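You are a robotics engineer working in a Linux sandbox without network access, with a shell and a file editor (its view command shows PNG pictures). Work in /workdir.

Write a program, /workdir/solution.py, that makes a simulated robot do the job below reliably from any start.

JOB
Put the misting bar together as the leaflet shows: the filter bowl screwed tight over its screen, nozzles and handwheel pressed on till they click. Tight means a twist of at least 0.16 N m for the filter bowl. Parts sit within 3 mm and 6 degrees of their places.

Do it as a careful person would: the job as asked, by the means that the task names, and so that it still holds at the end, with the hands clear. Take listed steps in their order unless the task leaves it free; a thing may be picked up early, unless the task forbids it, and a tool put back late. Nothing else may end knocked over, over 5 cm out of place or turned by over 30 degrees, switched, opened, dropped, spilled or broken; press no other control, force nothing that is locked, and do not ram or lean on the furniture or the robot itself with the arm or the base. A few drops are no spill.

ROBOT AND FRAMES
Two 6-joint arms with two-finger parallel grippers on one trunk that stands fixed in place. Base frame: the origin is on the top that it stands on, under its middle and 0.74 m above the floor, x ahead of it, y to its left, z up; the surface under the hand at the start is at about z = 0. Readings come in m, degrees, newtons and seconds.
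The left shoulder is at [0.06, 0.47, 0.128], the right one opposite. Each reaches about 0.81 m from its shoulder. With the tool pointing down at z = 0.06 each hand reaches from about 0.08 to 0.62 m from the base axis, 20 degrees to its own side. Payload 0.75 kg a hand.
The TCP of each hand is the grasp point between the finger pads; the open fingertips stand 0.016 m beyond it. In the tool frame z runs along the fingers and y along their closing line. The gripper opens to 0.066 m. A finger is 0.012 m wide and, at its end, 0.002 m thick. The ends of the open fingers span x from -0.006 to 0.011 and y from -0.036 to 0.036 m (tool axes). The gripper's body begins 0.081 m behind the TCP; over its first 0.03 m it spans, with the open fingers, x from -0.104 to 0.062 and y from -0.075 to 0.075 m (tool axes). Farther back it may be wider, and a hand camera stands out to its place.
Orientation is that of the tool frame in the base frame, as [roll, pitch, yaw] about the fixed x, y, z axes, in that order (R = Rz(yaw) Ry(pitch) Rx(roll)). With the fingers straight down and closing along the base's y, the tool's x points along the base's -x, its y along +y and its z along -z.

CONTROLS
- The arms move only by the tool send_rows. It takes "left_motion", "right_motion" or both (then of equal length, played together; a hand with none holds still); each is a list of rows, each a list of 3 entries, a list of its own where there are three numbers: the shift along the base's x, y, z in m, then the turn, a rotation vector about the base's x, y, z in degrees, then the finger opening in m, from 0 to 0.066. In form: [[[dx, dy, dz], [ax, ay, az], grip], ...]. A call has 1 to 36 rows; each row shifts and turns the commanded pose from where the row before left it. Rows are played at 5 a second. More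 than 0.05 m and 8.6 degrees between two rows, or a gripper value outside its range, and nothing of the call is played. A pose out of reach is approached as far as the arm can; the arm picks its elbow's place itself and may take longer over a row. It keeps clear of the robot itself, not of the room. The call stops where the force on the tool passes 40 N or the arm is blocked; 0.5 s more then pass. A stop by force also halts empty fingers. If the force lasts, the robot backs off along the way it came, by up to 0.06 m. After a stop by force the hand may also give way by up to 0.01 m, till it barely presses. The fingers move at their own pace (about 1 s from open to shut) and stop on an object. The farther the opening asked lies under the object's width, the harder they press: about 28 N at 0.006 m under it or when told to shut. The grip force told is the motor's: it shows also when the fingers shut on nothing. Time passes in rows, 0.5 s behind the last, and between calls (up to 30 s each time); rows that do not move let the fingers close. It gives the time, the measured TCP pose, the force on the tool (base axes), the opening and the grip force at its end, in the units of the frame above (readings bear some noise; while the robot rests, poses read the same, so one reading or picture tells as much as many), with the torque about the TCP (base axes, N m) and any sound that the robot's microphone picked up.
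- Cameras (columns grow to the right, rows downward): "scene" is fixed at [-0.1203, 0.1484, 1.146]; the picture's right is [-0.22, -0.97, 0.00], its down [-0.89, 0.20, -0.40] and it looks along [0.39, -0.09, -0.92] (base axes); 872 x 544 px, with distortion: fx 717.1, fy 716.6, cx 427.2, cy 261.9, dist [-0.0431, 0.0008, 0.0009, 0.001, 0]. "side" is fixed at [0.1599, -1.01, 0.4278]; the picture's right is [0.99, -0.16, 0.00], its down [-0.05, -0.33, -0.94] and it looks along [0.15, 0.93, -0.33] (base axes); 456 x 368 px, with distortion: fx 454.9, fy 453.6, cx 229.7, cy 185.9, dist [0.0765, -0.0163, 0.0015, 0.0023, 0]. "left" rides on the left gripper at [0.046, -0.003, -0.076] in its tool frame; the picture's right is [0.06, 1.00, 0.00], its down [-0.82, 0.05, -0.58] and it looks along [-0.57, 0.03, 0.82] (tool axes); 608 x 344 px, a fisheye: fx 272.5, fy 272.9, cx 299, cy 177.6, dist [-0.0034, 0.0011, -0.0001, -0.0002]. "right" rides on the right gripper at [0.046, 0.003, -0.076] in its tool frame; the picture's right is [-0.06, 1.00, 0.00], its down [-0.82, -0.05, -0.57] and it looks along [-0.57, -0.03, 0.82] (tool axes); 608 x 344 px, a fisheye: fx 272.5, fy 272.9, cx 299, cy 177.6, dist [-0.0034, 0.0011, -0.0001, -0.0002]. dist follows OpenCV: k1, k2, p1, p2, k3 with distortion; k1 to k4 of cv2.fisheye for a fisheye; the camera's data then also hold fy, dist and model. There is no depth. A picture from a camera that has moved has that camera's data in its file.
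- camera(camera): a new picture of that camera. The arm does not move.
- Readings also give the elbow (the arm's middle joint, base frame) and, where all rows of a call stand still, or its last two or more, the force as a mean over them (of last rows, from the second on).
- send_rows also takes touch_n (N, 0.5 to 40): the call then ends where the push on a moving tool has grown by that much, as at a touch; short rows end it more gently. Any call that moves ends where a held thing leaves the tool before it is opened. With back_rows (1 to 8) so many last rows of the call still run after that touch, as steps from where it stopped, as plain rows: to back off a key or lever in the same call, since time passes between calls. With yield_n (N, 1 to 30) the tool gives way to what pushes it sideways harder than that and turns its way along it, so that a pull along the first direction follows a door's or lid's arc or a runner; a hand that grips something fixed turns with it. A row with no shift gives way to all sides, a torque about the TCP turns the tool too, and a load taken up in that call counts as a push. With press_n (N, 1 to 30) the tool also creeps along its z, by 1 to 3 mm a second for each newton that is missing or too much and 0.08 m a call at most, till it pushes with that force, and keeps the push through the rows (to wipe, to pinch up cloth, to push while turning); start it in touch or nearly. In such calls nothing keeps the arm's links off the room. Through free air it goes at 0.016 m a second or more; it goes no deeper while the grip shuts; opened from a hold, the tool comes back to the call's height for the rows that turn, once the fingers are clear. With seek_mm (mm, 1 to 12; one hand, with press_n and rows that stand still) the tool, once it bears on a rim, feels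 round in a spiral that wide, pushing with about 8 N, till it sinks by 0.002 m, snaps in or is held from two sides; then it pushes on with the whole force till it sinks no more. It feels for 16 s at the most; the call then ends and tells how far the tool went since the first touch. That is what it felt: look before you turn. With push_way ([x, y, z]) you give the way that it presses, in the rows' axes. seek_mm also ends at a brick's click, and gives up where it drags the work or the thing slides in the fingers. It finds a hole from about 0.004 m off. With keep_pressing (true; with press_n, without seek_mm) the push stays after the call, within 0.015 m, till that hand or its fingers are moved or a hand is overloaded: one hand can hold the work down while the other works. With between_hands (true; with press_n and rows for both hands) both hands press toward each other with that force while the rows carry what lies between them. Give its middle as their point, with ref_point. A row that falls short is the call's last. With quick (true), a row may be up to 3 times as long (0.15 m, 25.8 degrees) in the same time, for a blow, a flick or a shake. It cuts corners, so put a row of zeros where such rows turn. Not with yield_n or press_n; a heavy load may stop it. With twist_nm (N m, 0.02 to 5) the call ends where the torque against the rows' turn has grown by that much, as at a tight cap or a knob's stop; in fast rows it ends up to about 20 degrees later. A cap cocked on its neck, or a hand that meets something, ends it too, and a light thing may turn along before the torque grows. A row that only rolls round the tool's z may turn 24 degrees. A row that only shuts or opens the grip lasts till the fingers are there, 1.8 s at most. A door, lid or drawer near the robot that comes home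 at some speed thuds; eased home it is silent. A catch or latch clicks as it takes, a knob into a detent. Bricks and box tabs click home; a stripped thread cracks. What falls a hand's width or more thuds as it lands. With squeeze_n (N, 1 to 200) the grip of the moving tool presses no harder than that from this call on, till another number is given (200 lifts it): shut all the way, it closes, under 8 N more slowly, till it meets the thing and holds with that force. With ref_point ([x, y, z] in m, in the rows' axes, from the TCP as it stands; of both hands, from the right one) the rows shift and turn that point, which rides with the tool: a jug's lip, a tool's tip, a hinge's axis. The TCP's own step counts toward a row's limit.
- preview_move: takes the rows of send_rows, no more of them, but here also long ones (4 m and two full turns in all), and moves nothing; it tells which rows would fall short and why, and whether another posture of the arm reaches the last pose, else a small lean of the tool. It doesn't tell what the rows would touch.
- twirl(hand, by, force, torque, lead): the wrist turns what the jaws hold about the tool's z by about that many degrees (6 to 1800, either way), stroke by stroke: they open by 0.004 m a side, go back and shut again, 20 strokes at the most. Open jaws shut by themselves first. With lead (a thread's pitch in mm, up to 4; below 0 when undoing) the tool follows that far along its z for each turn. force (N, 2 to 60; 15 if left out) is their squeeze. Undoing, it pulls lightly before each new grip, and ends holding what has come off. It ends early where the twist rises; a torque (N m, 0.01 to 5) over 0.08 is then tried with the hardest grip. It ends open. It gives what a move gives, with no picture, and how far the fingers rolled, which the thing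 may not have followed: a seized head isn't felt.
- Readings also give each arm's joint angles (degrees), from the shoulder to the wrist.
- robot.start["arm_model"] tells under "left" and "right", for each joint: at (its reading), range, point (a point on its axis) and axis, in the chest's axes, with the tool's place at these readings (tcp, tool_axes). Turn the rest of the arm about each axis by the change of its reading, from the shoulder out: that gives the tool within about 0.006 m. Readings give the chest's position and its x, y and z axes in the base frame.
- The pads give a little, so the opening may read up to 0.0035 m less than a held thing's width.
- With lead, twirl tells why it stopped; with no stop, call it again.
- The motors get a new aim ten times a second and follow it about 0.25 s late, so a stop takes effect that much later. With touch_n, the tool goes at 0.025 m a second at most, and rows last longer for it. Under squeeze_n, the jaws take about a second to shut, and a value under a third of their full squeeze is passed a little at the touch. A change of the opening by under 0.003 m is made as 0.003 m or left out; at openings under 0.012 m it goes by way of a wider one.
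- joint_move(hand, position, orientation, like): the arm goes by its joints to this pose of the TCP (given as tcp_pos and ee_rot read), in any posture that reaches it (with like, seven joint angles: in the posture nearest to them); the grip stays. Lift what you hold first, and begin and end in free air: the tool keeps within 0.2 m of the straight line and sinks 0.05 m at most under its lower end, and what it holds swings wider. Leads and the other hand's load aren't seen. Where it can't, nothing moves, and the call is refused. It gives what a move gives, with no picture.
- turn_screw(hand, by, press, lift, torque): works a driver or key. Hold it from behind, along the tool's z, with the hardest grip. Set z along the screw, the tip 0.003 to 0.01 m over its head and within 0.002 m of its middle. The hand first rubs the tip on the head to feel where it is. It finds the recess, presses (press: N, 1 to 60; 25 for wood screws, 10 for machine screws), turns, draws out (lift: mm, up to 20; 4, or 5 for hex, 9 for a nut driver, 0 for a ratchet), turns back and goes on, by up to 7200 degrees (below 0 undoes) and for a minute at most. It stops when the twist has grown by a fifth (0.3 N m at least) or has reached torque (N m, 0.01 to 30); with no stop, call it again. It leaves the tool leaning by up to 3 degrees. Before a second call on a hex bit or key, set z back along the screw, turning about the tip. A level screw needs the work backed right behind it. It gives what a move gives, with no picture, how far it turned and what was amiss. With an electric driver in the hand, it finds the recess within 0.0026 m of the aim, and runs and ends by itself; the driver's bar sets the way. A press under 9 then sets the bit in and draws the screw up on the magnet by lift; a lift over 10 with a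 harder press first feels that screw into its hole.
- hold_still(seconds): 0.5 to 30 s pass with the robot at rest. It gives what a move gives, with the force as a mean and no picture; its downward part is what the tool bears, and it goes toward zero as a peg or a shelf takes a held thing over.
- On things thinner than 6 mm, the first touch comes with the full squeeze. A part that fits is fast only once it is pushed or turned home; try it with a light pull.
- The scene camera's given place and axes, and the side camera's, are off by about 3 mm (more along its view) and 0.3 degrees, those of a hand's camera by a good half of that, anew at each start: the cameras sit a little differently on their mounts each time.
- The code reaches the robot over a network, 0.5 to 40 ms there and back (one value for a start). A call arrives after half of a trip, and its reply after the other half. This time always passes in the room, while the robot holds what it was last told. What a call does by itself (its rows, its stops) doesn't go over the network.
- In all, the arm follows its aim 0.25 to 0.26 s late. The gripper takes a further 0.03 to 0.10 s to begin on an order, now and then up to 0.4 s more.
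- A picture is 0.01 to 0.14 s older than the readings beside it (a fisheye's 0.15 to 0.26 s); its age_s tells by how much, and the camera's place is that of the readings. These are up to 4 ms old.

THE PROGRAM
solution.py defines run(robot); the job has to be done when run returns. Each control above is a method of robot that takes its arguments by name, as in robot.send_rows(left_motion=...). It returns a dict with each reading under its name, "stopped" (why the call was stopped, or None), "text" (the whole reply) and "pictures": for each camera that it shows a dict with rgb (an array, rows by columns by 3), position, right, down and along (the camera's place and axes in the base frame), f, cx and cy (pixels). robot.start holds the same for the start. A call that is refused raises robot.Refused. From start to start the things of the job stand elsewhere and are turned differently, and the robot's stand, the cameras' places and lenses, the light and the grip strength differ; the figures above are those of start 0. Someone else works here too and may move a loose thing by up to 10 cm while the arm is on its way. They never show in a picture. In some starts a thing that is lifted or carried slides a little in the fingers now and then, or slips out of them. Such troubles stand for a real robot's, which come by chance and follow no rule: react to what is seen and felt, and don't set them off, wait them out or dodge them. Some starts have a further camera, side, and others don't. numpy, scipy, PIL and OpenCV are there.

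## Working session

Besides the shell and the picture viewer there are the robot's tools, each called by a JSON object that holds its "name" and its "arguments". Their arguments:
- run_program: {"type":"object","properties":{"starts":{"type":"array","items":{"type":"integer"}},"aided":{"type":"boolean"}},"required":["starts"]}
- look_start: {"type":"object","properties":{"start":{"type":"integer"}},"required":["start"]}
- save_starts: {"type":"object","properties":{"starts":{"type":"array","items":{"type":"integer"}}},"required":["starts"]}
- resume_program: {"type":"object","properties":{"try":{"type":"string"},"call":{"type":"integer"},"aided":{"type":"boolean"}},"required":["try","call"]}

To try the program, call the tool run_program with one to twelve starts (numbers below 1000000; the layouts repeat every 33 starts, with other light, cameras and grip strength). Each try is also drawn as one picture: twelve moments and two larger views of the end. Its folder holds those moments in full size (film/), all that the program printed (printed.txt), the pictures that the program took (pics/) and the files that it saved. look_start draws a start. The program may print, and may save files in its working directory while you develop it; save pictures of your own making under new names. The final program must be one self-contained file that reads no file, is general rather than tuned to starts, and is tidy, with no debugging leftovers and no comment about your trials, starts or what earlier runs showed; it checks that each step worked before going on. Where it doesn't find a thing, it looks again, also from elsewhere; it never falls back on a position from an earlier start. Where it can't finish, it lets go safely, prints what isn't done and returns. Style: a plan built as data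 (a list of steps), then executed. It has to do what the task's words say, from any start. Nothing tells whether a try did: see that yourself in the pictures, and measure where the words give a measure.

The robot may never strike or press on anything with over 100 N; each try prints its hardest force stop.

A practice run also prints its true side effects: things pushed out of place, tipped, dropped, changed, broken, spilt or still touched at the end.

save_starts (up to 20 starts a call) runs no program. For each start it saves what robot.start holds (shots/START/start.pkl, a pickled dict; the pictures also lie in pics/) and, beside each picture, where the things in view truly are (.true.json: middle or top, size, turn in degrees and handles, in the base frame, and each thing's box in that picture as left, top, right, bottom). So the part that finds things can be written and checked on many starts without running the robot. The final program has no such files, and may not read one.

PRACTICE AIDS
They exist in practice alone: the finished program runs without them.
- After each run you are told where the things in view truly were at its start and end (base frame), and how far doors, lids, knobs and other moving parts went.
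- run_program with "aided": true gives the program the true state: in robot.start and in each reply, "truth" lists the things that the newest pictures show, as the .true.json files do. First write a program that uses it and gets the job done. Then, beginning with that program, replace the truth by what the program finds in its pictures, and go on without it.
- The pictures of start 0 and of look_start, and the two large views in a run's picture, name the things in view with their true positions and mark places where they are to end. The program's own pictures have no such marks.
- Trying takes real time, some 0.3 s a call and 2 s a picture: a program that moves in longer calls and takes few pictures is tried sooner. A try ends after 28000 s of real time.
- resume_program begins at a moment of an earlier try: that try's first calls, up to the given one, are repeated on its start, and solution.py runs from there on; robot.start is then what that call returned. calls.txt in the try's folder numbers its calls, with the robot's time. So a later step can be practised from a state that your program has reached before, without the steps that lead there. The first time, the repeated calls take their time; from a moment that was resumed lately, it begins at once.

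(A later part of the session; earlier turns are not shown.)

```bash
cd /workdir/dev && cat job.py
```

```text
from grasp import *

SQUEEZE = {SCREEN: 15, BOWL: 20}  # newtons; the other parts bear the full grip
TIGHT = 0.28  # N m beyond the wrist's own friction


class Seat:
    """Where a part belongs, in the pipe's frame (mm). The part meets it so much higher (entry) and is sighted from
    higher still (hover). It is pushed down with up to so many newtons (force), or fewer while it is on the rim, and
    the fingers may then slide along it (give). It may stand on another seat's part (base)."""

    def __init__(self, name, kind, x, z, entry, hover, force, rim=15, give=1.5, clicks=False, base=None):
        self.name, self.kind, self.T, self.clicks, self.base = name, kind, at(x, 0, z), clicks, base
        self.entry, self.hover, self.give, self.force, self.rim = entry * MM, hover * MM, give * MM, force, rim


WHEEL_SEAT = Seat("the handwheel", WHEEL, STEM, 66.5, 12, 38, 34, clicks=True)
SCREEN_SEAT = Seat("the filter screen", SCREEN, HEAD, 56.5, 11, 33, 9)
THREAD = Seat("the filter bowl", BOWL, HEAD, 65, 10, 67, 4, give=5)
BOWL_SEAT = Seat("the tight filter bowl", BOWL, HEAD, 56.5, 12, 75, 0)
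RISER_SEATS = [Seat("riser %d" % (i + 1), RISER, x, 47, 23, 42, 27, give=9) for i, x in enumerate(SOCKETS)]
NOZZLE_SEATS = [Seat("nozzle %d" % (i + 1), NOZZLE, x, 127, 10.5, 30, 34, rim=9, clicks=True, base=RISER_SEATS[i])
                for i, x in enumerate(SOCKETS)]


def seat_point(bench, seat):
    return apply(bench.gauge.pipe() @ seat.T, seat.kind.middle)


def fits(opening, grip):
    return abs(opening / MM - grip.width + 1) < 4


def check_grip(arm):
    if not fits(arm.opening, arm.held.grip):
        raise Trouble("the %s has slipped" % arm.held.kind.name)


def approach(bench, arm, part, G, doubt=None):
    """Stop just before the tool's pose G on a part and sight the part from there. Gives that pose in the base frame."""
    kind, failures = part.kind, len(bench.mishaps_near(part.middle))
    bench.reach(arm, backed(part.T @ G, stand_off(kind, G)))
    for again in (False, True):
        view = hand_picture(bench, arm)
        look, before = finder(bench, view), part.middle
        score, part.T = look.follow(kind, part.T, look.doubt(kind, part.T, 0.002, 4) if doubt is None else doubt)
        say('    pre', where(part), score, (part.middle - before) * 1000, keep('pre', view, bench, (kind, part.T)))  #dbg
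        if score < max(SURE[kind] - 0.08 * (1 + failures), 0.22):
            raise Trouble("the %s is not where it was" % kind.name)
        if again or np.linalg.norm(part.middle - before) < 5 * MM:
            return part.T @ G
        arm.slide(backed(part.T @ G, stand_off(kind, G)))


def take(bench, part, grasp, doubt=None):
    """Go in and close the fingers on a part."""
    arm, kind = grasp.arm, part.kind
    T = approach(bench, arm, part, grasp.G, doubt)
    arm.fingers_to(grasp.opening)
    arm.slide(backed(T, 0.008 + kind.radius * abs(grasp.G[2, 0]) / 2), step=0.009)
    arm.settle(PAD, T[:3, 2], 1.5 * MM)
    arm.slide(T, step=0.005)
    st(arm, 'at grasp')  #dbg
    if np.linalg.norm(arm.miss(PAD)) < 6 * MM:
        arm.fingers_to(0, squeeze_n=SQUEEZE.get(kind, 200))
    st(arm, 'shut')  #dbg
    if not arm.grip and fits(arm.opening, grasp.grip):
        arm.held = between_pads(Part(kind, inv(arm.tool) @ part.T), grasp.grip)
        if mark_held(bench, arm) or len(bench.mishaps_near(part.middle)) > 1:
            return
    arm.held = None
    arm.fingers_to(grasp.opening)
    arm.slide(backed(T, stand_off(kind, grasp.G)))
    raise Trouble("the fingers did not get round the %s as they should" % kind.name)


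def between_pads(part, grip):
    """The pads have set the part midway between them, and its axis parallel or square to them."""
    middle, axis = apply(part.T, UP * grip.height * MM), part.T[:3, 2]
    R = turn(np.cross(axis, unit(axis * ([0, 1, 0] if grip.by_ends else [1, 0, 1])))) @ part.T[:3, :3]
    part.T, part.grip = pose(R, middle * [1, 0, 1] - R[:, 2] * grip.height * MM), grip
    return part


def draw_out(bench, part):
    """Pinch a part whichever way there is room for the hand, and draw it toward the open."""
    arm, T, way, opening = best_pinch(bench, part)
    say('  draw out', arm.name, way, T[:3, 2])  #dbg
    T = approach(bench, arm, part, inv(part.T) @ T)
    arm.fingers_to(opening)
    arm.slide(T, step=0.006)
    if np.linalg.norm(arm.miss(PAD)) < 8 * MM:
        arm.fingers_to(0, squeeze_n=12)
        for shift in (UP * 0.012, UP * 0.012 + way, UP * 2 * MM + way):
            arm.slide(shifted(T, shift), step=0.006)
        arm.fingers_to(opening)
    arm.slide(backed(arm.target, 0.05))


def lift(bench, part, seat=None):
    """Look at a loose part from close by and lift it. Gives the arm that holds it."""
    grasp = None
    try:
        part = look_closely(bench, bench.nearest_arms(part.middle)[0], part)
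        grasp = best_grasp(bench, part, seat)
        if grasp is None:
            if seat:
                draw_out(bench, part)
            raise Trouble("the %s lay where it could not be grasped" % part.kind.name)
        say('  grasp', where(part), grasp.arm.name, grasp.cost, 'slant %.0f' % np.degrees(np.arctan2(-grasp.G[2, 0], -grasp.G[2, 2])), grasp.opening * 1000)  #dbg
        take(bench, part, grasp)
    except Trouble:
        bench.mishaps.append(pose((part.T @ grasp.G)[:3, :3] if grasp else np.eye(3), part.middle))
        raise
    bench.loose.remove(part)
    if cup_round(part.kind, part.T):
        bench.cups.append(rod(13, 0, 16, part.T))
    arm = grasp.arm
    arm.slide(shifted(arm.target, UP * 0.025), step=0.006)
    check_grip(arm)
    return arm


def pick(bench, seat):
    """Find a loose part for the seat and lift it."""
    if not bench.lying(seat.kind):
        search(bench, {seat.kind: 1})
    parts = bench.lying(seat.kind)
    if not parts:
        raise Trouble("no loose %s is to be seen" % seat.kind.name)
    return lift(bench, min(parts, key=lambda part: len(bench.mishaps_near(part.middle)) - part.score), seat)


def draw_back(bench, arm, grip, distance):
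    """Open the fingers from a grip and draw them back along their length, as far as the arm can."""
    arm.held = None
    arm.fingers_to(let_go_width(grip))
    for T in (backed(arm.target, share * distance) for share in (1, 0.7, 0.4)):
        if arm.chain.inverse(T)[1][0] > 0:
            arm.slide(T, step=0.009)
            break
    bench.spread(arm)


def let_go(bench, arm):
    draw_back(bench, arm, arm.held.grip, stand_off(arm.held.kind, inv(arm.held.T)))


def set_down(bench, arm, owner):
    """Put the held part where the owner can take it."""
    part, rest = arm.held, best_rest(bench, arm, owner)
    say('  set down', where(Part(part.kind, rest)))  #dbg
    bench.reach(arm, shifted(rest, UP * 0.035) @ inv(part.T))
    sight_held(bench, arm, hand_picture(bench, arm))
    arm.slide(shifted(rest, UP * 0.011) @ inv(part.T))
    arm.settle(apply(part.T, part.kind.middle), near=1.5 * MM)
    for height in (7, 3, -1):
        if upward_force(arm) < 6:
            arm.slide(shifted(rest, UP * height * MM) @ inv(part.T), step=0.003)
    bench.loose.append(Part(part.kind, rest))
    let_go(bench, arm)


def empty_hands(bench):
    for arm in bench.arms:
        if arm.held:
            set_down(bench, arm, arm)


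def hand_over(bench, giver):
    """Pass a part that is held by its foot to the other hand."""
    part, (P, grasp) = giver.held, best_meeting(bench, giver)
    bench.reach(giver, P @ inv(part.T))
    sight_held(bench, giver, hand_picture(bench, giver))
    take(bench, Part(part.kind, giver.tool @ part.T), grasp, doubt_about(part.kind.middle, [3, 3, 0.01], 0.003))
    let_go(bench, giver)
    bench.park(giver)
    check_grip(grasp.arm)


def fetch(bench, seat):
    """Get a part into a hand in such a way that it can be seated: that arm, and the part's pose on the seat."""
    for _ in range(5):
        arm = next((arm for arm in bench.arms if arm.held), None) or pick(bench, seat)
        G = inv(arm.held.T)
        cost = rate_seating(bench, arm, seat, arm.held.grip, G) + bench.rng.random(len(SPINS)) * 0.3 * bench.tries
        say('  seating', arm.name, cost.min())  #dbg
        if cost.min() < DETOUR + 1 + 0.3 * bench.tries and arm.held.score > 0:
            return arm, seat.T @ SPINS[cost.argmin()]
        if min(arm.held.grip.slants) > 135 and arm.held.score > 0:
            hand_over(bench, arm)
        else:
            set_down(bench, arm, bench.nearest_arms(seat_point(bench, seat))[0])
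    raise Trouble("no grasp lets %s be seated" % seat.name)


def line_up(bench, arm, seat, place):
    """Sight the part and the pipe from above the seat, and stop just over it. Gives the tool's pose when seated."""
    part = arm.held

    def seated():
        return bench.gauge.pipe() @ place @ inv(part.T)

    for _ in range(4):
        before, view = seated(), hand_picture(bench, arm)
        check_grip(arm)
        if not sight_held(bench, arm, view) and bench.tries < 4:
            part.score = 0
            raise Trouble("the %s has shifted in the fingers" % part.kind.name)
        check_pipe(bench, view)
        change = gap(before, seated())
        if np.linalg.norm(change[3:]) < 3 * MM and np.linalg.norm(change[:3]) < np.radians(4):
            break
        arm.slide(shifted(seated(), UP * seat.hover))
    arm.slide(shifted(seated(), UP * (seat.entry + 4 * MM)), step=0.006)
    arm.settle(part.T[:3, 3])
    st(arm, 'lined up')  #dbg
    return seated()


def upward_force(arm):
    return arm.reply[arm.name + "_ft_force"][2]


def bear_down(arm, seat, T, point):
    """Push straight down toward the tool's pose T, ever harder, following the part as it sinks. Gives how high that
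    point of the tool ended, whether the part went home (with a click, or by bearing the full push down there), and
    whether it sank freely past its seat instead."""
    def height():
        return (apply(arm.tool, point) - apply(T, point))[2]

    clicks, opening, aim, bottom = arm.clicks, arm.opening, seat.entry - 2.5 * MM, -seat.give - 3 * MM
    push, borne = 0, False
    try:
        while push < 52 and height() > bottom:
            before = height()
            aim = min(aim, before - 3 * MM)
            arm.slide(shifted(T, UP * aim), step=0.004, push=-UP * push)
            force, stuck = upward_force(arm), before - height() < 0.8 * MM
            say('      push', push, 'h', height() * 1000, 'side', (apply(arm.tool, point) - apply(T, point))[:2] * 1000, np.array(arm.reply[arm.name + '_ft_force']), 'open', arm.opening * 1000)  #dbg
            borne = stuck and max(force, push - 12) > seat.force
            on_rim = force > seat.rim and height() > seat.entry + (-0.5 if stuck else 1.5) * MM
            shifting = abs(arm.opening - opening) > 1.5 * MM or not stuck and force > 15 and height() < -seat.give
            if borne or arm.held and (on_rim or shifting) or seat.clicks and arm.clicks > clicks:
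                break
            if stuck or before - height() < 3 * MM and force > 5:
                push += np.clip(seat.force + 2 - force, 2 * stuck, 7 if force < 15 else 5)
    except Trouble:
        borne = True
    low, clicked = height(), seat.clicks and arm.clicks > clicks
    home = clicked or borne and bottom + MM < low < 2.5 * MM and not (seat.clicks and arm.held)
    missed = low < bottom and upward_force(arm) < 5 and not (borne or clicked)
    arm.slide(shifted(T, UP * low), step=0.02)
    return low, home, missed


def straighten(arm, T):
    """A riser has play in its socket: bring the part that is held on it back to where the tool's pose T has it."""
    foot = arm.held.T[:3, 3]
    for _ in range(4):
        miss = (apply(arm.tool, foot) - apply(T, foot)) * [1, 1, 0]
        if np.linalg.norm(miss) < 1.1 * MM:
            break
        arm.slide(shifted(arm.target, -0.6 * miss), push=-UP * 3)


def stands_in(bench, arm, seat):
    """Whether the held part, however a push has made it slide in the fingers, is straight and well down its seat."""
    seen = seat.force < 12 or sight_held(bench, arm, hand_picture(bench, arm))
    offset = inv(bench.gauge.pipe() @ seat.T) @ arm.tool @ arm.held.T
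    return seen and offset[2, 2] > 0.98 and -4 * MM < offset[2, 3] < seat.entry - 3 * MM


def comes_free(bench, arm, seat):
    """Lift the held part a little, and push it back if it turns out to be stuck or to take its base along."""
    T = arm.target
    for height in (3, 6, 9, 12):
        arm.slide(shifted(T, UP * height * MM))
        st(arm, 'lift %d' % height)  #dbg
        if upward_force(arm) < -7:
            break
    else:
        if seat.base is None:
            return True
        view = hand_picture(bench, arm)
        down, raised = (sight_seat(bench, view, seat.base, high) for high in (0, 12 * MM))
        score, offset = max(down, raised, key=lambda sighting: sighting[0])
        if score < 0.35 or offset[2, 3] < 5 * MM:
            return True
    arm.slide(T, push=-UP * 12)
    arm.slide(T)
    return False


def insert(bench, seat, arm, place):
    """Bring the held part onto its seat, push it down and let go."""
    part = arm.held
    bench.reach(arm, shifted(bench.gauge.pipe() @ place @ inv(part.T), UP * seat.hover))
    for _ in range(3):
        T = line_up(bench, arm, seat, place)
        bench.begun.add(seat)
        try:
            height, home, missed = bear_down(arm, seat, T, part.T[:3, 3])
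            if home and seat.base and abs(height) < 2 * MM:
                straighten(arm, T)
            entered = home or height < seat.entry - 0.5 * MM and not missed
            stays = entered and (home or stands_in(bench, arm, seat) or not comes_free(bench, arm, seat))
        except Trouble:
            home, stays = False, True
        if stays:
            bench.fitted[seat] = Part(seat.kind, seat.T)
            if home:
                bench.home.add(seat)
            return let_go(bench, arm)
        arm.slide(shifted(T, UP * seat.hover), step=0.006)
        if height < -seat.give - 3 * MM:
            break
    check_grip(arm)
    set_down(bench, arm, arm)
    raise Trouble("%s does not go onto its seat" % seat.name)


def stand_over(bench, seat, grip, opening, spins=SPINS):
    """Bring a hand, opened so far, above a grip on the seat's part. Gives that arm and the tool's pose at the grip."""
    options = []
    for arm in bench.arms:
        for slant in (0, -15, -30):
            T = bench.gauge.pipe() @ seat.T @ spins @ hold(grip, slant)
            obstacles = bench.obstacles(arm, seat, parked=True)
            cost = rate_poses(bench, arm, [T, shifted(T, UP * 0.06)], hand_balls(opening), obstacles)
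            far = np.linalg.norm(T[0, :3, 3] - arm.chain.shoulder)
            options.append((cost.min() - slant / 15 + 2 * far, arm, inv(bench.gauge.pipe()) @ T[cost.argmin()]))
    cost, arm, place = min(options, key=lambda option: option[0])
    if not np.isfinite(cost):
        raise Trouble("%s cannot be reached" % seat.name)
    bench.reach(arm, shifted(bench.gauge.pipe() @ place, UP * 0.06))
    check_pipe(bench, hand_picture(bench, arm))
    arm.fingers_to(opening, squeeze_n=10)
    return arm, bench.gauge.pipe() @ place


def press(bench, seat, high):
    """Press a part that stands so much too high home, with the fingertips on its top. Whether it went home."""
    tip = np.array([3, 0, 16.3]) * MM
    arm, T = stand_over(bench, seat, Grip(seat.kind.length / MM, 0, (), tip[2] / MM), 0.019 * (seat.kind is SCREEN))
    arm.slide(shifted(T, UP * (max(high, 0) + 7 * MM)))
    arm.settle(tip)
    height, home, _ = bear_down(arm, seat, T, tip)
    arm.slide(shifted(T, UP * 0.06))
    bench.spread(arm)
    return home and height > -4 * MM


def true_up(bench, seat):
    """Pinch from two sides over a riser's tip, which straightens a nozzle that hangs askew. Whether one is felt."""
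    grip = NOZZLE.grips[0]._replace(height=14)
    for spins in (SPINS[4::18], SPINS[13::18]):
        arm, T = stand_over(bench, seat, grip, 0.05, spins)
        arm.slide(T, step=0.006)
        arm.settle(PAD, near=1.3 * MM)
        arm.fingers_to(0.012)
        st(arm, 'true up')  #dbg
        felt = fits(arm.opening, grip)
        arm.slide(shifted(T, -UP * 3 * MM))
        st(arm, 'true up')  #dbg
        arm.fingers_to(0.05)
        arm.slide(shifted(T, UP * 0.06))
        bench.spread(arm)
        if not felt:
            return False
    return True


def views_of(bench, point, distance):
    """Hand cameras' pictures of a point: from where a hand is if it is near, then aslant from several sides."""
    arms = [arm for arm in bench.nearest_arms(point) if not arm.held]
    for arm in arms:
        if np.linalg.norm(apply(inv(arm.tool), point) - UP * 0.09) < 0.06:
            yield hand_picture(bench, arm)
    for twist in (0, 45, -45):
        view = look_at(bench, arms, point, distance, twist=twist, lean=35)
        if view is not None:
            yield view


def height_on_seat(bench, view, seat):
    """How far a picture shows the seat's part to stand too high, or None if it does not show it there."""
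    for share in (0.1, 0.7):
        score, offset = sight_seat(bench, view, seat, share * seat.entry)
        if score > 0.45 and offset[2, 2] > np.cos(np.radians(5)) and np.linalg.norm(offset[:2, 3]) < 3 * MM:
            return offset[2, 3]
    return None


def is_home(bench, seat, high):
    """Whether a part that shows so much too high is home. One that clicks must also have been felt to go home."""
    if high is None:
        return False
    return seat is THREAD or high < 3 * MM and seat in bench.home or high < 1.5 * MM and not seat.clicks


def inspect(bench, seat):
    """How far the seat's part stands too high, or None if none is there. Unless it is home, a second view is taken;
    a nozzle that does not show is felt for."""
    heights = []
    for view in views_of(bench, seat_point(bench, seat), 0.06 + 0.5 * seat.kind.length):
        check_pipe(bench, view)
        heights += [high for high in [height_on_seat(bench, view, seat)] if high is not None]
        if len(heights) > 1 or heights and is_home(bench, seat, heights[0]):
            break
    if not heights and seat.base and true_up(bench, seat):
        return 0 if seat in bench.home else seat.entry
    return min(heights, default=None)


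def fit(bench, seat):
    """Put a part on its seat and home, going on from wherever an earlier attempt got to."""
    hands_free = not any(arm.held for arm in bench.arms)
    high = inspect(bench, seat) if seat in bench.begun and hands_free else None
    if high is None:
        bench.forget(seat)
        if seat.base and seat in bench.begun and hands_free:
            fit(bench, seat.base)
        insert(bench, seat, *fetch(bench, seat))
        high = inspect(bench, seat)
    bench.fitted[seat] = Part(seat.kind, seat.T)
    if not (is_home(bench, seat, high) or seat is THREAD or seat.base and high is None):
        if press(bench, seat, seat.entry if high is None else high):
            bench.home.add(seat)
        high = inspect(bench, seat)
    if not is_home(bench, seat, high):
        if high is None:
            bench.forget(seat)
        raise Trouble("%s is not home on its seat" % seat.name)


def twist(arm):
    """The torque that the tool meets against a turn about its z."""
    return -arm.tool[:3, 2] @ arm.reply[arm.name + "_ft_torque"]


def regrip(arm, T, roll, squeeze):
    """Open the fingers round the bowl, turn the wrist back to this angle and close them again. Gives the twist that
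    is read while the wrist turns freely."""
    arm.fingers_to(0.055)
    arm.regain_aim()
    arm.slide(T @ about_z(gap(T, arm.target)[2]), rest=0)
    arm.roll(roll - 6 - np.degrees(arm.goal[5]) * arm.chain.sense, rest=0)
    arm.roll(6, 3)
    free = twist(arm)
    arm.settle(np.zeros(3), near=1.3 * MM)
    arm.fingers_to(0, squeeze_n=squeeze)
    st(arm, 'regrip %.2f' % free)  #dbg
    if not fits(arm.opening, BOWL.grips[0]):
        raise Trouble("the fingers did not close on the filter bowl as they should")
    return free


def run_down(arm, T):
    """One light stroke; whether the bowl came to a stop in it."""
    regrip(arm, T, -135, 12)
    arm.slide(arm.target, push=-UP * 3, rest=0)
    try:
        arm.roll(270, twist_nm=0.1)
    except Trouble as stop:  #dbg
        say('     stop', stop, twist(arm), np.degrees(arm.q[5]))  #dbg
        return True  #dbg
    except Trouble:
        return True
    say('     stroke', twist(arm))  #dbg
    return False


def turn_tight(arm, T):
    """One slow stroke with the hardest grip; whether it made the bowl tight."""
    free, twists = regrip(arm, T, -45, 200), [0]
    arm.slide(arm.target, push=-UP * 6, rest=0)
    while len(twists) < 25 and np.mean(twists[-2:]) < TIGHT:
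        arm.roll(4, 2)
        twists.append(twist(arm) - free)
    say('     turn', np.array(twists))  #dbg
    print("The filter bowl bears a twist of %.2f N m." % np.mean(twists[-2:]))
    return np.mean(twists[-2:]) >= TIGHT


def tighten(bench):
    """Screw the bowl down till it stops, then turn it on till it is tight, and see that it is down on its seat."""
    bench.forget(BOWL_SEAT)
    if bench.tries and inspect(bench, BOWL_SEAT) is None:
        fit(bench, THREAD)
    bench.fitted[THREAD] = Part(BOWL, THREAD.T)
    arm, G = bench.nearest_arms(seat_point(bench, THREAD))[0], hold(BOWL.grips[0], 0, aside=0)
    places = THREAD.T @ SPINS @ G
    place = places[np.abs(arm.chain.inverse(bench.gauge.pipe() @ places)[0][:, 5]).argmin()]
    bench.reach(arm, backed(bench.gauge.pipe() @ place, stand_off(BOWL, G)))
    check_pipe(bench, hand_picture(bench, arm))
    T = bench.gauge.pipe() @ place
    arm.slide(T, step=0.009)
    sunk = (shifted(T, -UP * min(2 * stroke, 8) * MM) for stroke in range(12))
    tight = any(run_down(arm, low) and turn_tight(arm, low) for low in sunk)
    arm.slide(arm.target, rest=0)
    draw_back(bench, arm, BOWL.grips[0], stand_off(BOWL, G))
    if not tight:
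        raise Trouble("the filter bowl does not get tight")
    bench.fitted[BOWL_SEAT] = Part(BOWL, BOWL_SEAT.T)
    bench.home.add(BOWL_SEAT)
    del bench.fitted[THREAD]
    if not is_home(bench, BOWL_SEAT, inspect(bench, BOWL_SEAT)):
        raise Trouble("the filter bowl is not down on its seat")


def could_roll_off(bench, part):
    """Whether a nozzle lies on a board and would leave it by rolling a little way."""
    way = apply(part.T, UP * 8 * MM) + np.cross(part.T[:3, 2], UP) * [[-0.012], [0], [0.012]]
    return part.middle[2] > part.kind.radius + 3.5 * MM and np.ptp(bench.floor(way)) > 0


def secure_nozzles(bench):
    """Taking a riser jolts its board, so first lay nozzles from its edge on the open table, if they are easily had."""
    empty_hands(bench)
    for _ in NOZZLE_SEATS:
        parts = [part for part in bench.lying(NOZZLE) if could_roll_off(bench, part)]
        if not parts or bench.tries > 1:
            break
        lift(bench, parts[0])
        empty_hands(bench)


def check_all(bench):
    """See from afar that the parts are still in their places, and attend to any that is in doubt."""
    view = overview(bench)
    for seat in [WHEEL_SEAT, BOWL_SEAT] + NOZZLE_SEATS:
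        high = height_on_seat(bench, view, seat)
        if high is None or high > 3 * MM:
            if seat is not BOWL_SEAT:
                fit(bench, seat)
            elif inspect(bench, seat) is None:
                raise Trouble("the filter bowl is no longer on its seat")


def clear_hands(bench):
    empty_hands(bench)
    for arm in bench.arms:
        bench.park(arm)


def recover(bench):
    """Free the fingers, see what they still hold and look over the table again."""
    for arm in bench.arms:
        if arm.held and arm.opening < 2.5 * MM:
            arm.held = None
        elif arm.held and not fits(arm.opening, arm.held.grip):
            arm.held.grip, arm.held.score = arm.held.kind.grips[0]._replace(width=arm.opening / MM + 1), 0
        if not arm.held and arm.grip < arm.opening - MM:
            arm.fingers_to(arm.opening + 0.012)
    survey(bench)


Step = namedtuple("Step", "title action arguments", defaults=[()])
PLAN = [Step("look over the table", survey),
        *[Step("learn the %s arm's errors" % name, calibrate, (name,)) for name in HANDS],
        Step("find the parts", search, (STOCK,)),
        Step("press the handwheel on", fit, (WHEEL_SEAT,)),
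        Step("put the screen into the filter head", fit, (SCREEN_SEAT,)),
        Step("put the bowl over the screen", fit, (THREAD,)),
        Step("screw the bowl tight", tighten),
        Step("take nozzles away from the boards' edges", secure_nozzles),
        *[Step("push %s into its socket" % seat.name, fit, (seat,)) for seat in RISER_SEATS],
        *[Step("press %s on" % seat.name, fit, (seat,)) for seat in NOZZLE_SEATS],
        Step("check the finished bar", check_all),
        Step("draw the hands back", clear_hands)]


def carry_out(bench, step, attempts=10):
    """Try a step till it has worked; otherwise give the last trouble."""
    for bench.tries in range(attempts):
        say('STEP', step.title, bench.tries, '(real %d s)' % (time.time() - T0))  #dbg
        try:
            if bench.tries:
                recover(bench)
            step.action(bench, *step.arguments)
            return None
        except (Trouble, ValueError) as trouble:
            say('TROUBLE', trouble, '' if isinstance(trouble, Trouble) else traceback.format_exc())  #dbg
            reason = str(trouble)
            print("An attempt to %s failed: %s." % (step.title, reason))
    return reason


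def run(robot):
    bench = Bench(robot)
    for i, step in enumerate(PLAN):
        reason = carry_out(bench, step)
        if reason:
            carry_out(bench, Step("let go", clear_hands), 3)
            print("Stopped: %s. Not done: %s." % (reason, "; ".join(left.title for left in PLAN[i:])))
            return
    print("The misting bar is put together. Heard: %s." % ", ".join(sum((arm.sounds for arm in bench.arms), [])))
```

```bash
cd /workdir/dev && cat b.sh mk.sh tri.sh wrap.py log.py force.py drop.py && wc -l *.py | tail -40
```

```text
#!/bin/bash
cd /workdir/dev && ./mk.sh core log track shapes kin world rig kinds see marks bench look grasp job ${1:-wrap}
#!/bin/bash
# usage: mk.sh mod1 mod2 ... -> solution.py
cd /workdir/dev
python3 - "$@" <<'PY'
import sys,re
out=[]
for m in sys.argv[1:]:
    s=open(m+'.py').read()
    s=re.sub(r'^from \w+ import \*\n','',s,flags=re.M)
    out.append(s.strip('\n')+'\n')
open('/workdir/solution.py','w').write('\n\n'.join(out))
PY
python3 -m py_compile /workdir/solution.py
#!/bin/bash
for d in ../runs/$1_*; do echo "== $d snaps $(grep -c 'heard: snap' $d/out.txt) $(grep -h 'heard' $d/out.txt | grep -v 'heard: snap$' | cut -c1-40 | tr -s ' ' | tr '\n' ';')"; grep -h "TROUBLE\|SLID\|LOST\|short\|draw out\|lift 3\|Traceback" $d/out.txt | cut -c1-130; done
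_run=run
def run(robot):
    try: _run(robot)
    except Exception: say(traceback.format_exc()); print(traceback.format_exc()[-600:])
    say('END real %d s'%(time.time()-T0)); dump()
from core import *
import pickle, traceback, time, os
np.set_printoptions(linewidth=200,suppress=True,precision=2)
OUT=None; TRACE=[]; LOG=[]; T0=time.time(); NOW=[0]; TRUTH=[[]]
def say(*a):
    global OUT
    if OUT is None: OUT=open('out.txt','w')
    print('%4d'%NOW[0],*[round(float(x),2) if isinstance(x,(float,np.floating)) else x for x in a],file=OUT,flush=True)
def said(arm):
    r=arm.reply; NOW[0]=r['time_s']
    for l in r['text'].split('\n'):
        if l.startswith('heard') or 'short' in l or 'clear' in l: say('   ',l[:250])
def mm(v): return v*np.repeat([57.3,1000],3)
def st(arm,tag=''):
    r=arm.reply; n=arm.name
    say('   ',tag,'miss',arm.miss([0,0,.012])*1000,'F',np.array(r.get(n+'_mean force',r[n+'_ft_force'])),'open %.1f'%(arm.opening*1000),r[n+'_grasp_force'])
def keep(tag,view,b,*things):
    LOG.append(dict(tag=tag,t=NOW[0],name=view.name,pic=dict(rgb=cv2.imencode('.png',view.rgb)[1],f=view.f[0],fy=view.f[1],cx=view.c[0],cy=view.c[1],dist=view.dist[:5],model='fisheye' if view.fisheye else '',right=view.given[:3,0],down=view.given[:3,1],along=view.given[:3,2],position=view.given[:3,3]),
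        cam=b.gauge.camera(view),mount=b.gauge.mount(view.name) if view.name!='scene' else None,pipe=None if b.gauge.pipe_guess is None else b.gauge.pipe(),opening={a.name:a.opening for a in b.arms},free=cv2.imencode('.png',view.free.astype('uint8'))[1],grey=b.greys[view.name],
        boards=list(b.boards),things=[(k.name,T.copy()) for k,T in things]))
    return '#%d'%(len(LOG)-1)
def dump(): pickle.dump(LOG,open('log.pkl','wb'))
def where(part): return '%s %s tilt %.0f head %.0f sc %.2f'%(part.kind.name[-6:],(part.middle*1000).round(1),np.degrees(np.arccos(np.clip(part.T[2,2],-1,1))),np.degrees(np.arctan2(part.T[1,2],part.T[0,2])),part.score)
_best=best_grasp
_cnt={}
def best_grasp(bench,part,seat):
    n=_cnt[part.kind.name]=_cnt.get(part.kind.name,0)+1
    if part.kind in (NOZZLE,) and n in (1,4) or part.kind is WHEEL and n==1:
        say('FORCE draw out'); return None
    return _best(bench,part,seat)
_travel=Bench.travel
_done=set()
def travel(self,arm,goal):
    if arm.held and arm.held.kind.name not in _done:
        _done.add(arm.held.kind.name)
        rng=np.random.default_rng(int(abs(self.robot.start['right_tcp_pos'][0])*1e4)+len(_done))
        T=arm.target; way=self.gauge.pipe()[:3,3]-T[:3,3]; way[2]=0
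        for f in (rng.random()*0.6,0.1,0):
            T2=shifted(T,way*f+UP*0.03*rng.random())
            q,sl=arm.chain.inverse(T2)
            if sl[0]>0 and self.room(arm,q,self.load(arm),self.obstacles(arm)+self.floors)[0]>0.01: _travel(self,arm,q[0]); break
        say('DROP',arm.held.kind.name,arm.tool[:3,3])
        arm.grip=min(.066,arm.opening+0.012)
        arm.slide(shifted(arm.target,unit(way)*0.012+UP*0.005),step=0.005); arm.fingers_to(0)
        raise Trouble('test drop')
    _travel(self,arm,goal)
Bench.travel=travel
    10 t3.py
    16 t_bowl.py
    10 t_c.py
    23 t_edge.py
    26 t_edge2.py
    13 t_held0.py
    18 t_held1.py
     7 t_lay.py
     9 t_leaf.py
    11 t_like.py
    16 t_marks.py
    11 t_marks2.py
     9 t_noz.py
    10 t_own.py
     7 t_pinch.py
    13 t_pinch2.py
    14 t_plan.py
    23 t_plan2.py
    12 t_post.py
     9 t_pre.py
     8 t_pre2.py
    19 t_ref.py
    19 t_ref2.py
    26 t_ref3.py
    16 t_ref4.py
    17 t_second.py
    17 t_second2.py
    28 t_see.py
    12 t_self.py
    17 t_side.py
    12 t_surv.py
     8 t_v.py
    14 t_wall.py
    20 t_wall2.py
    34 t_way.py
    61 tools.py
   161 track.py
    98 world.py
     5 wrap.py
  3985 total
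```

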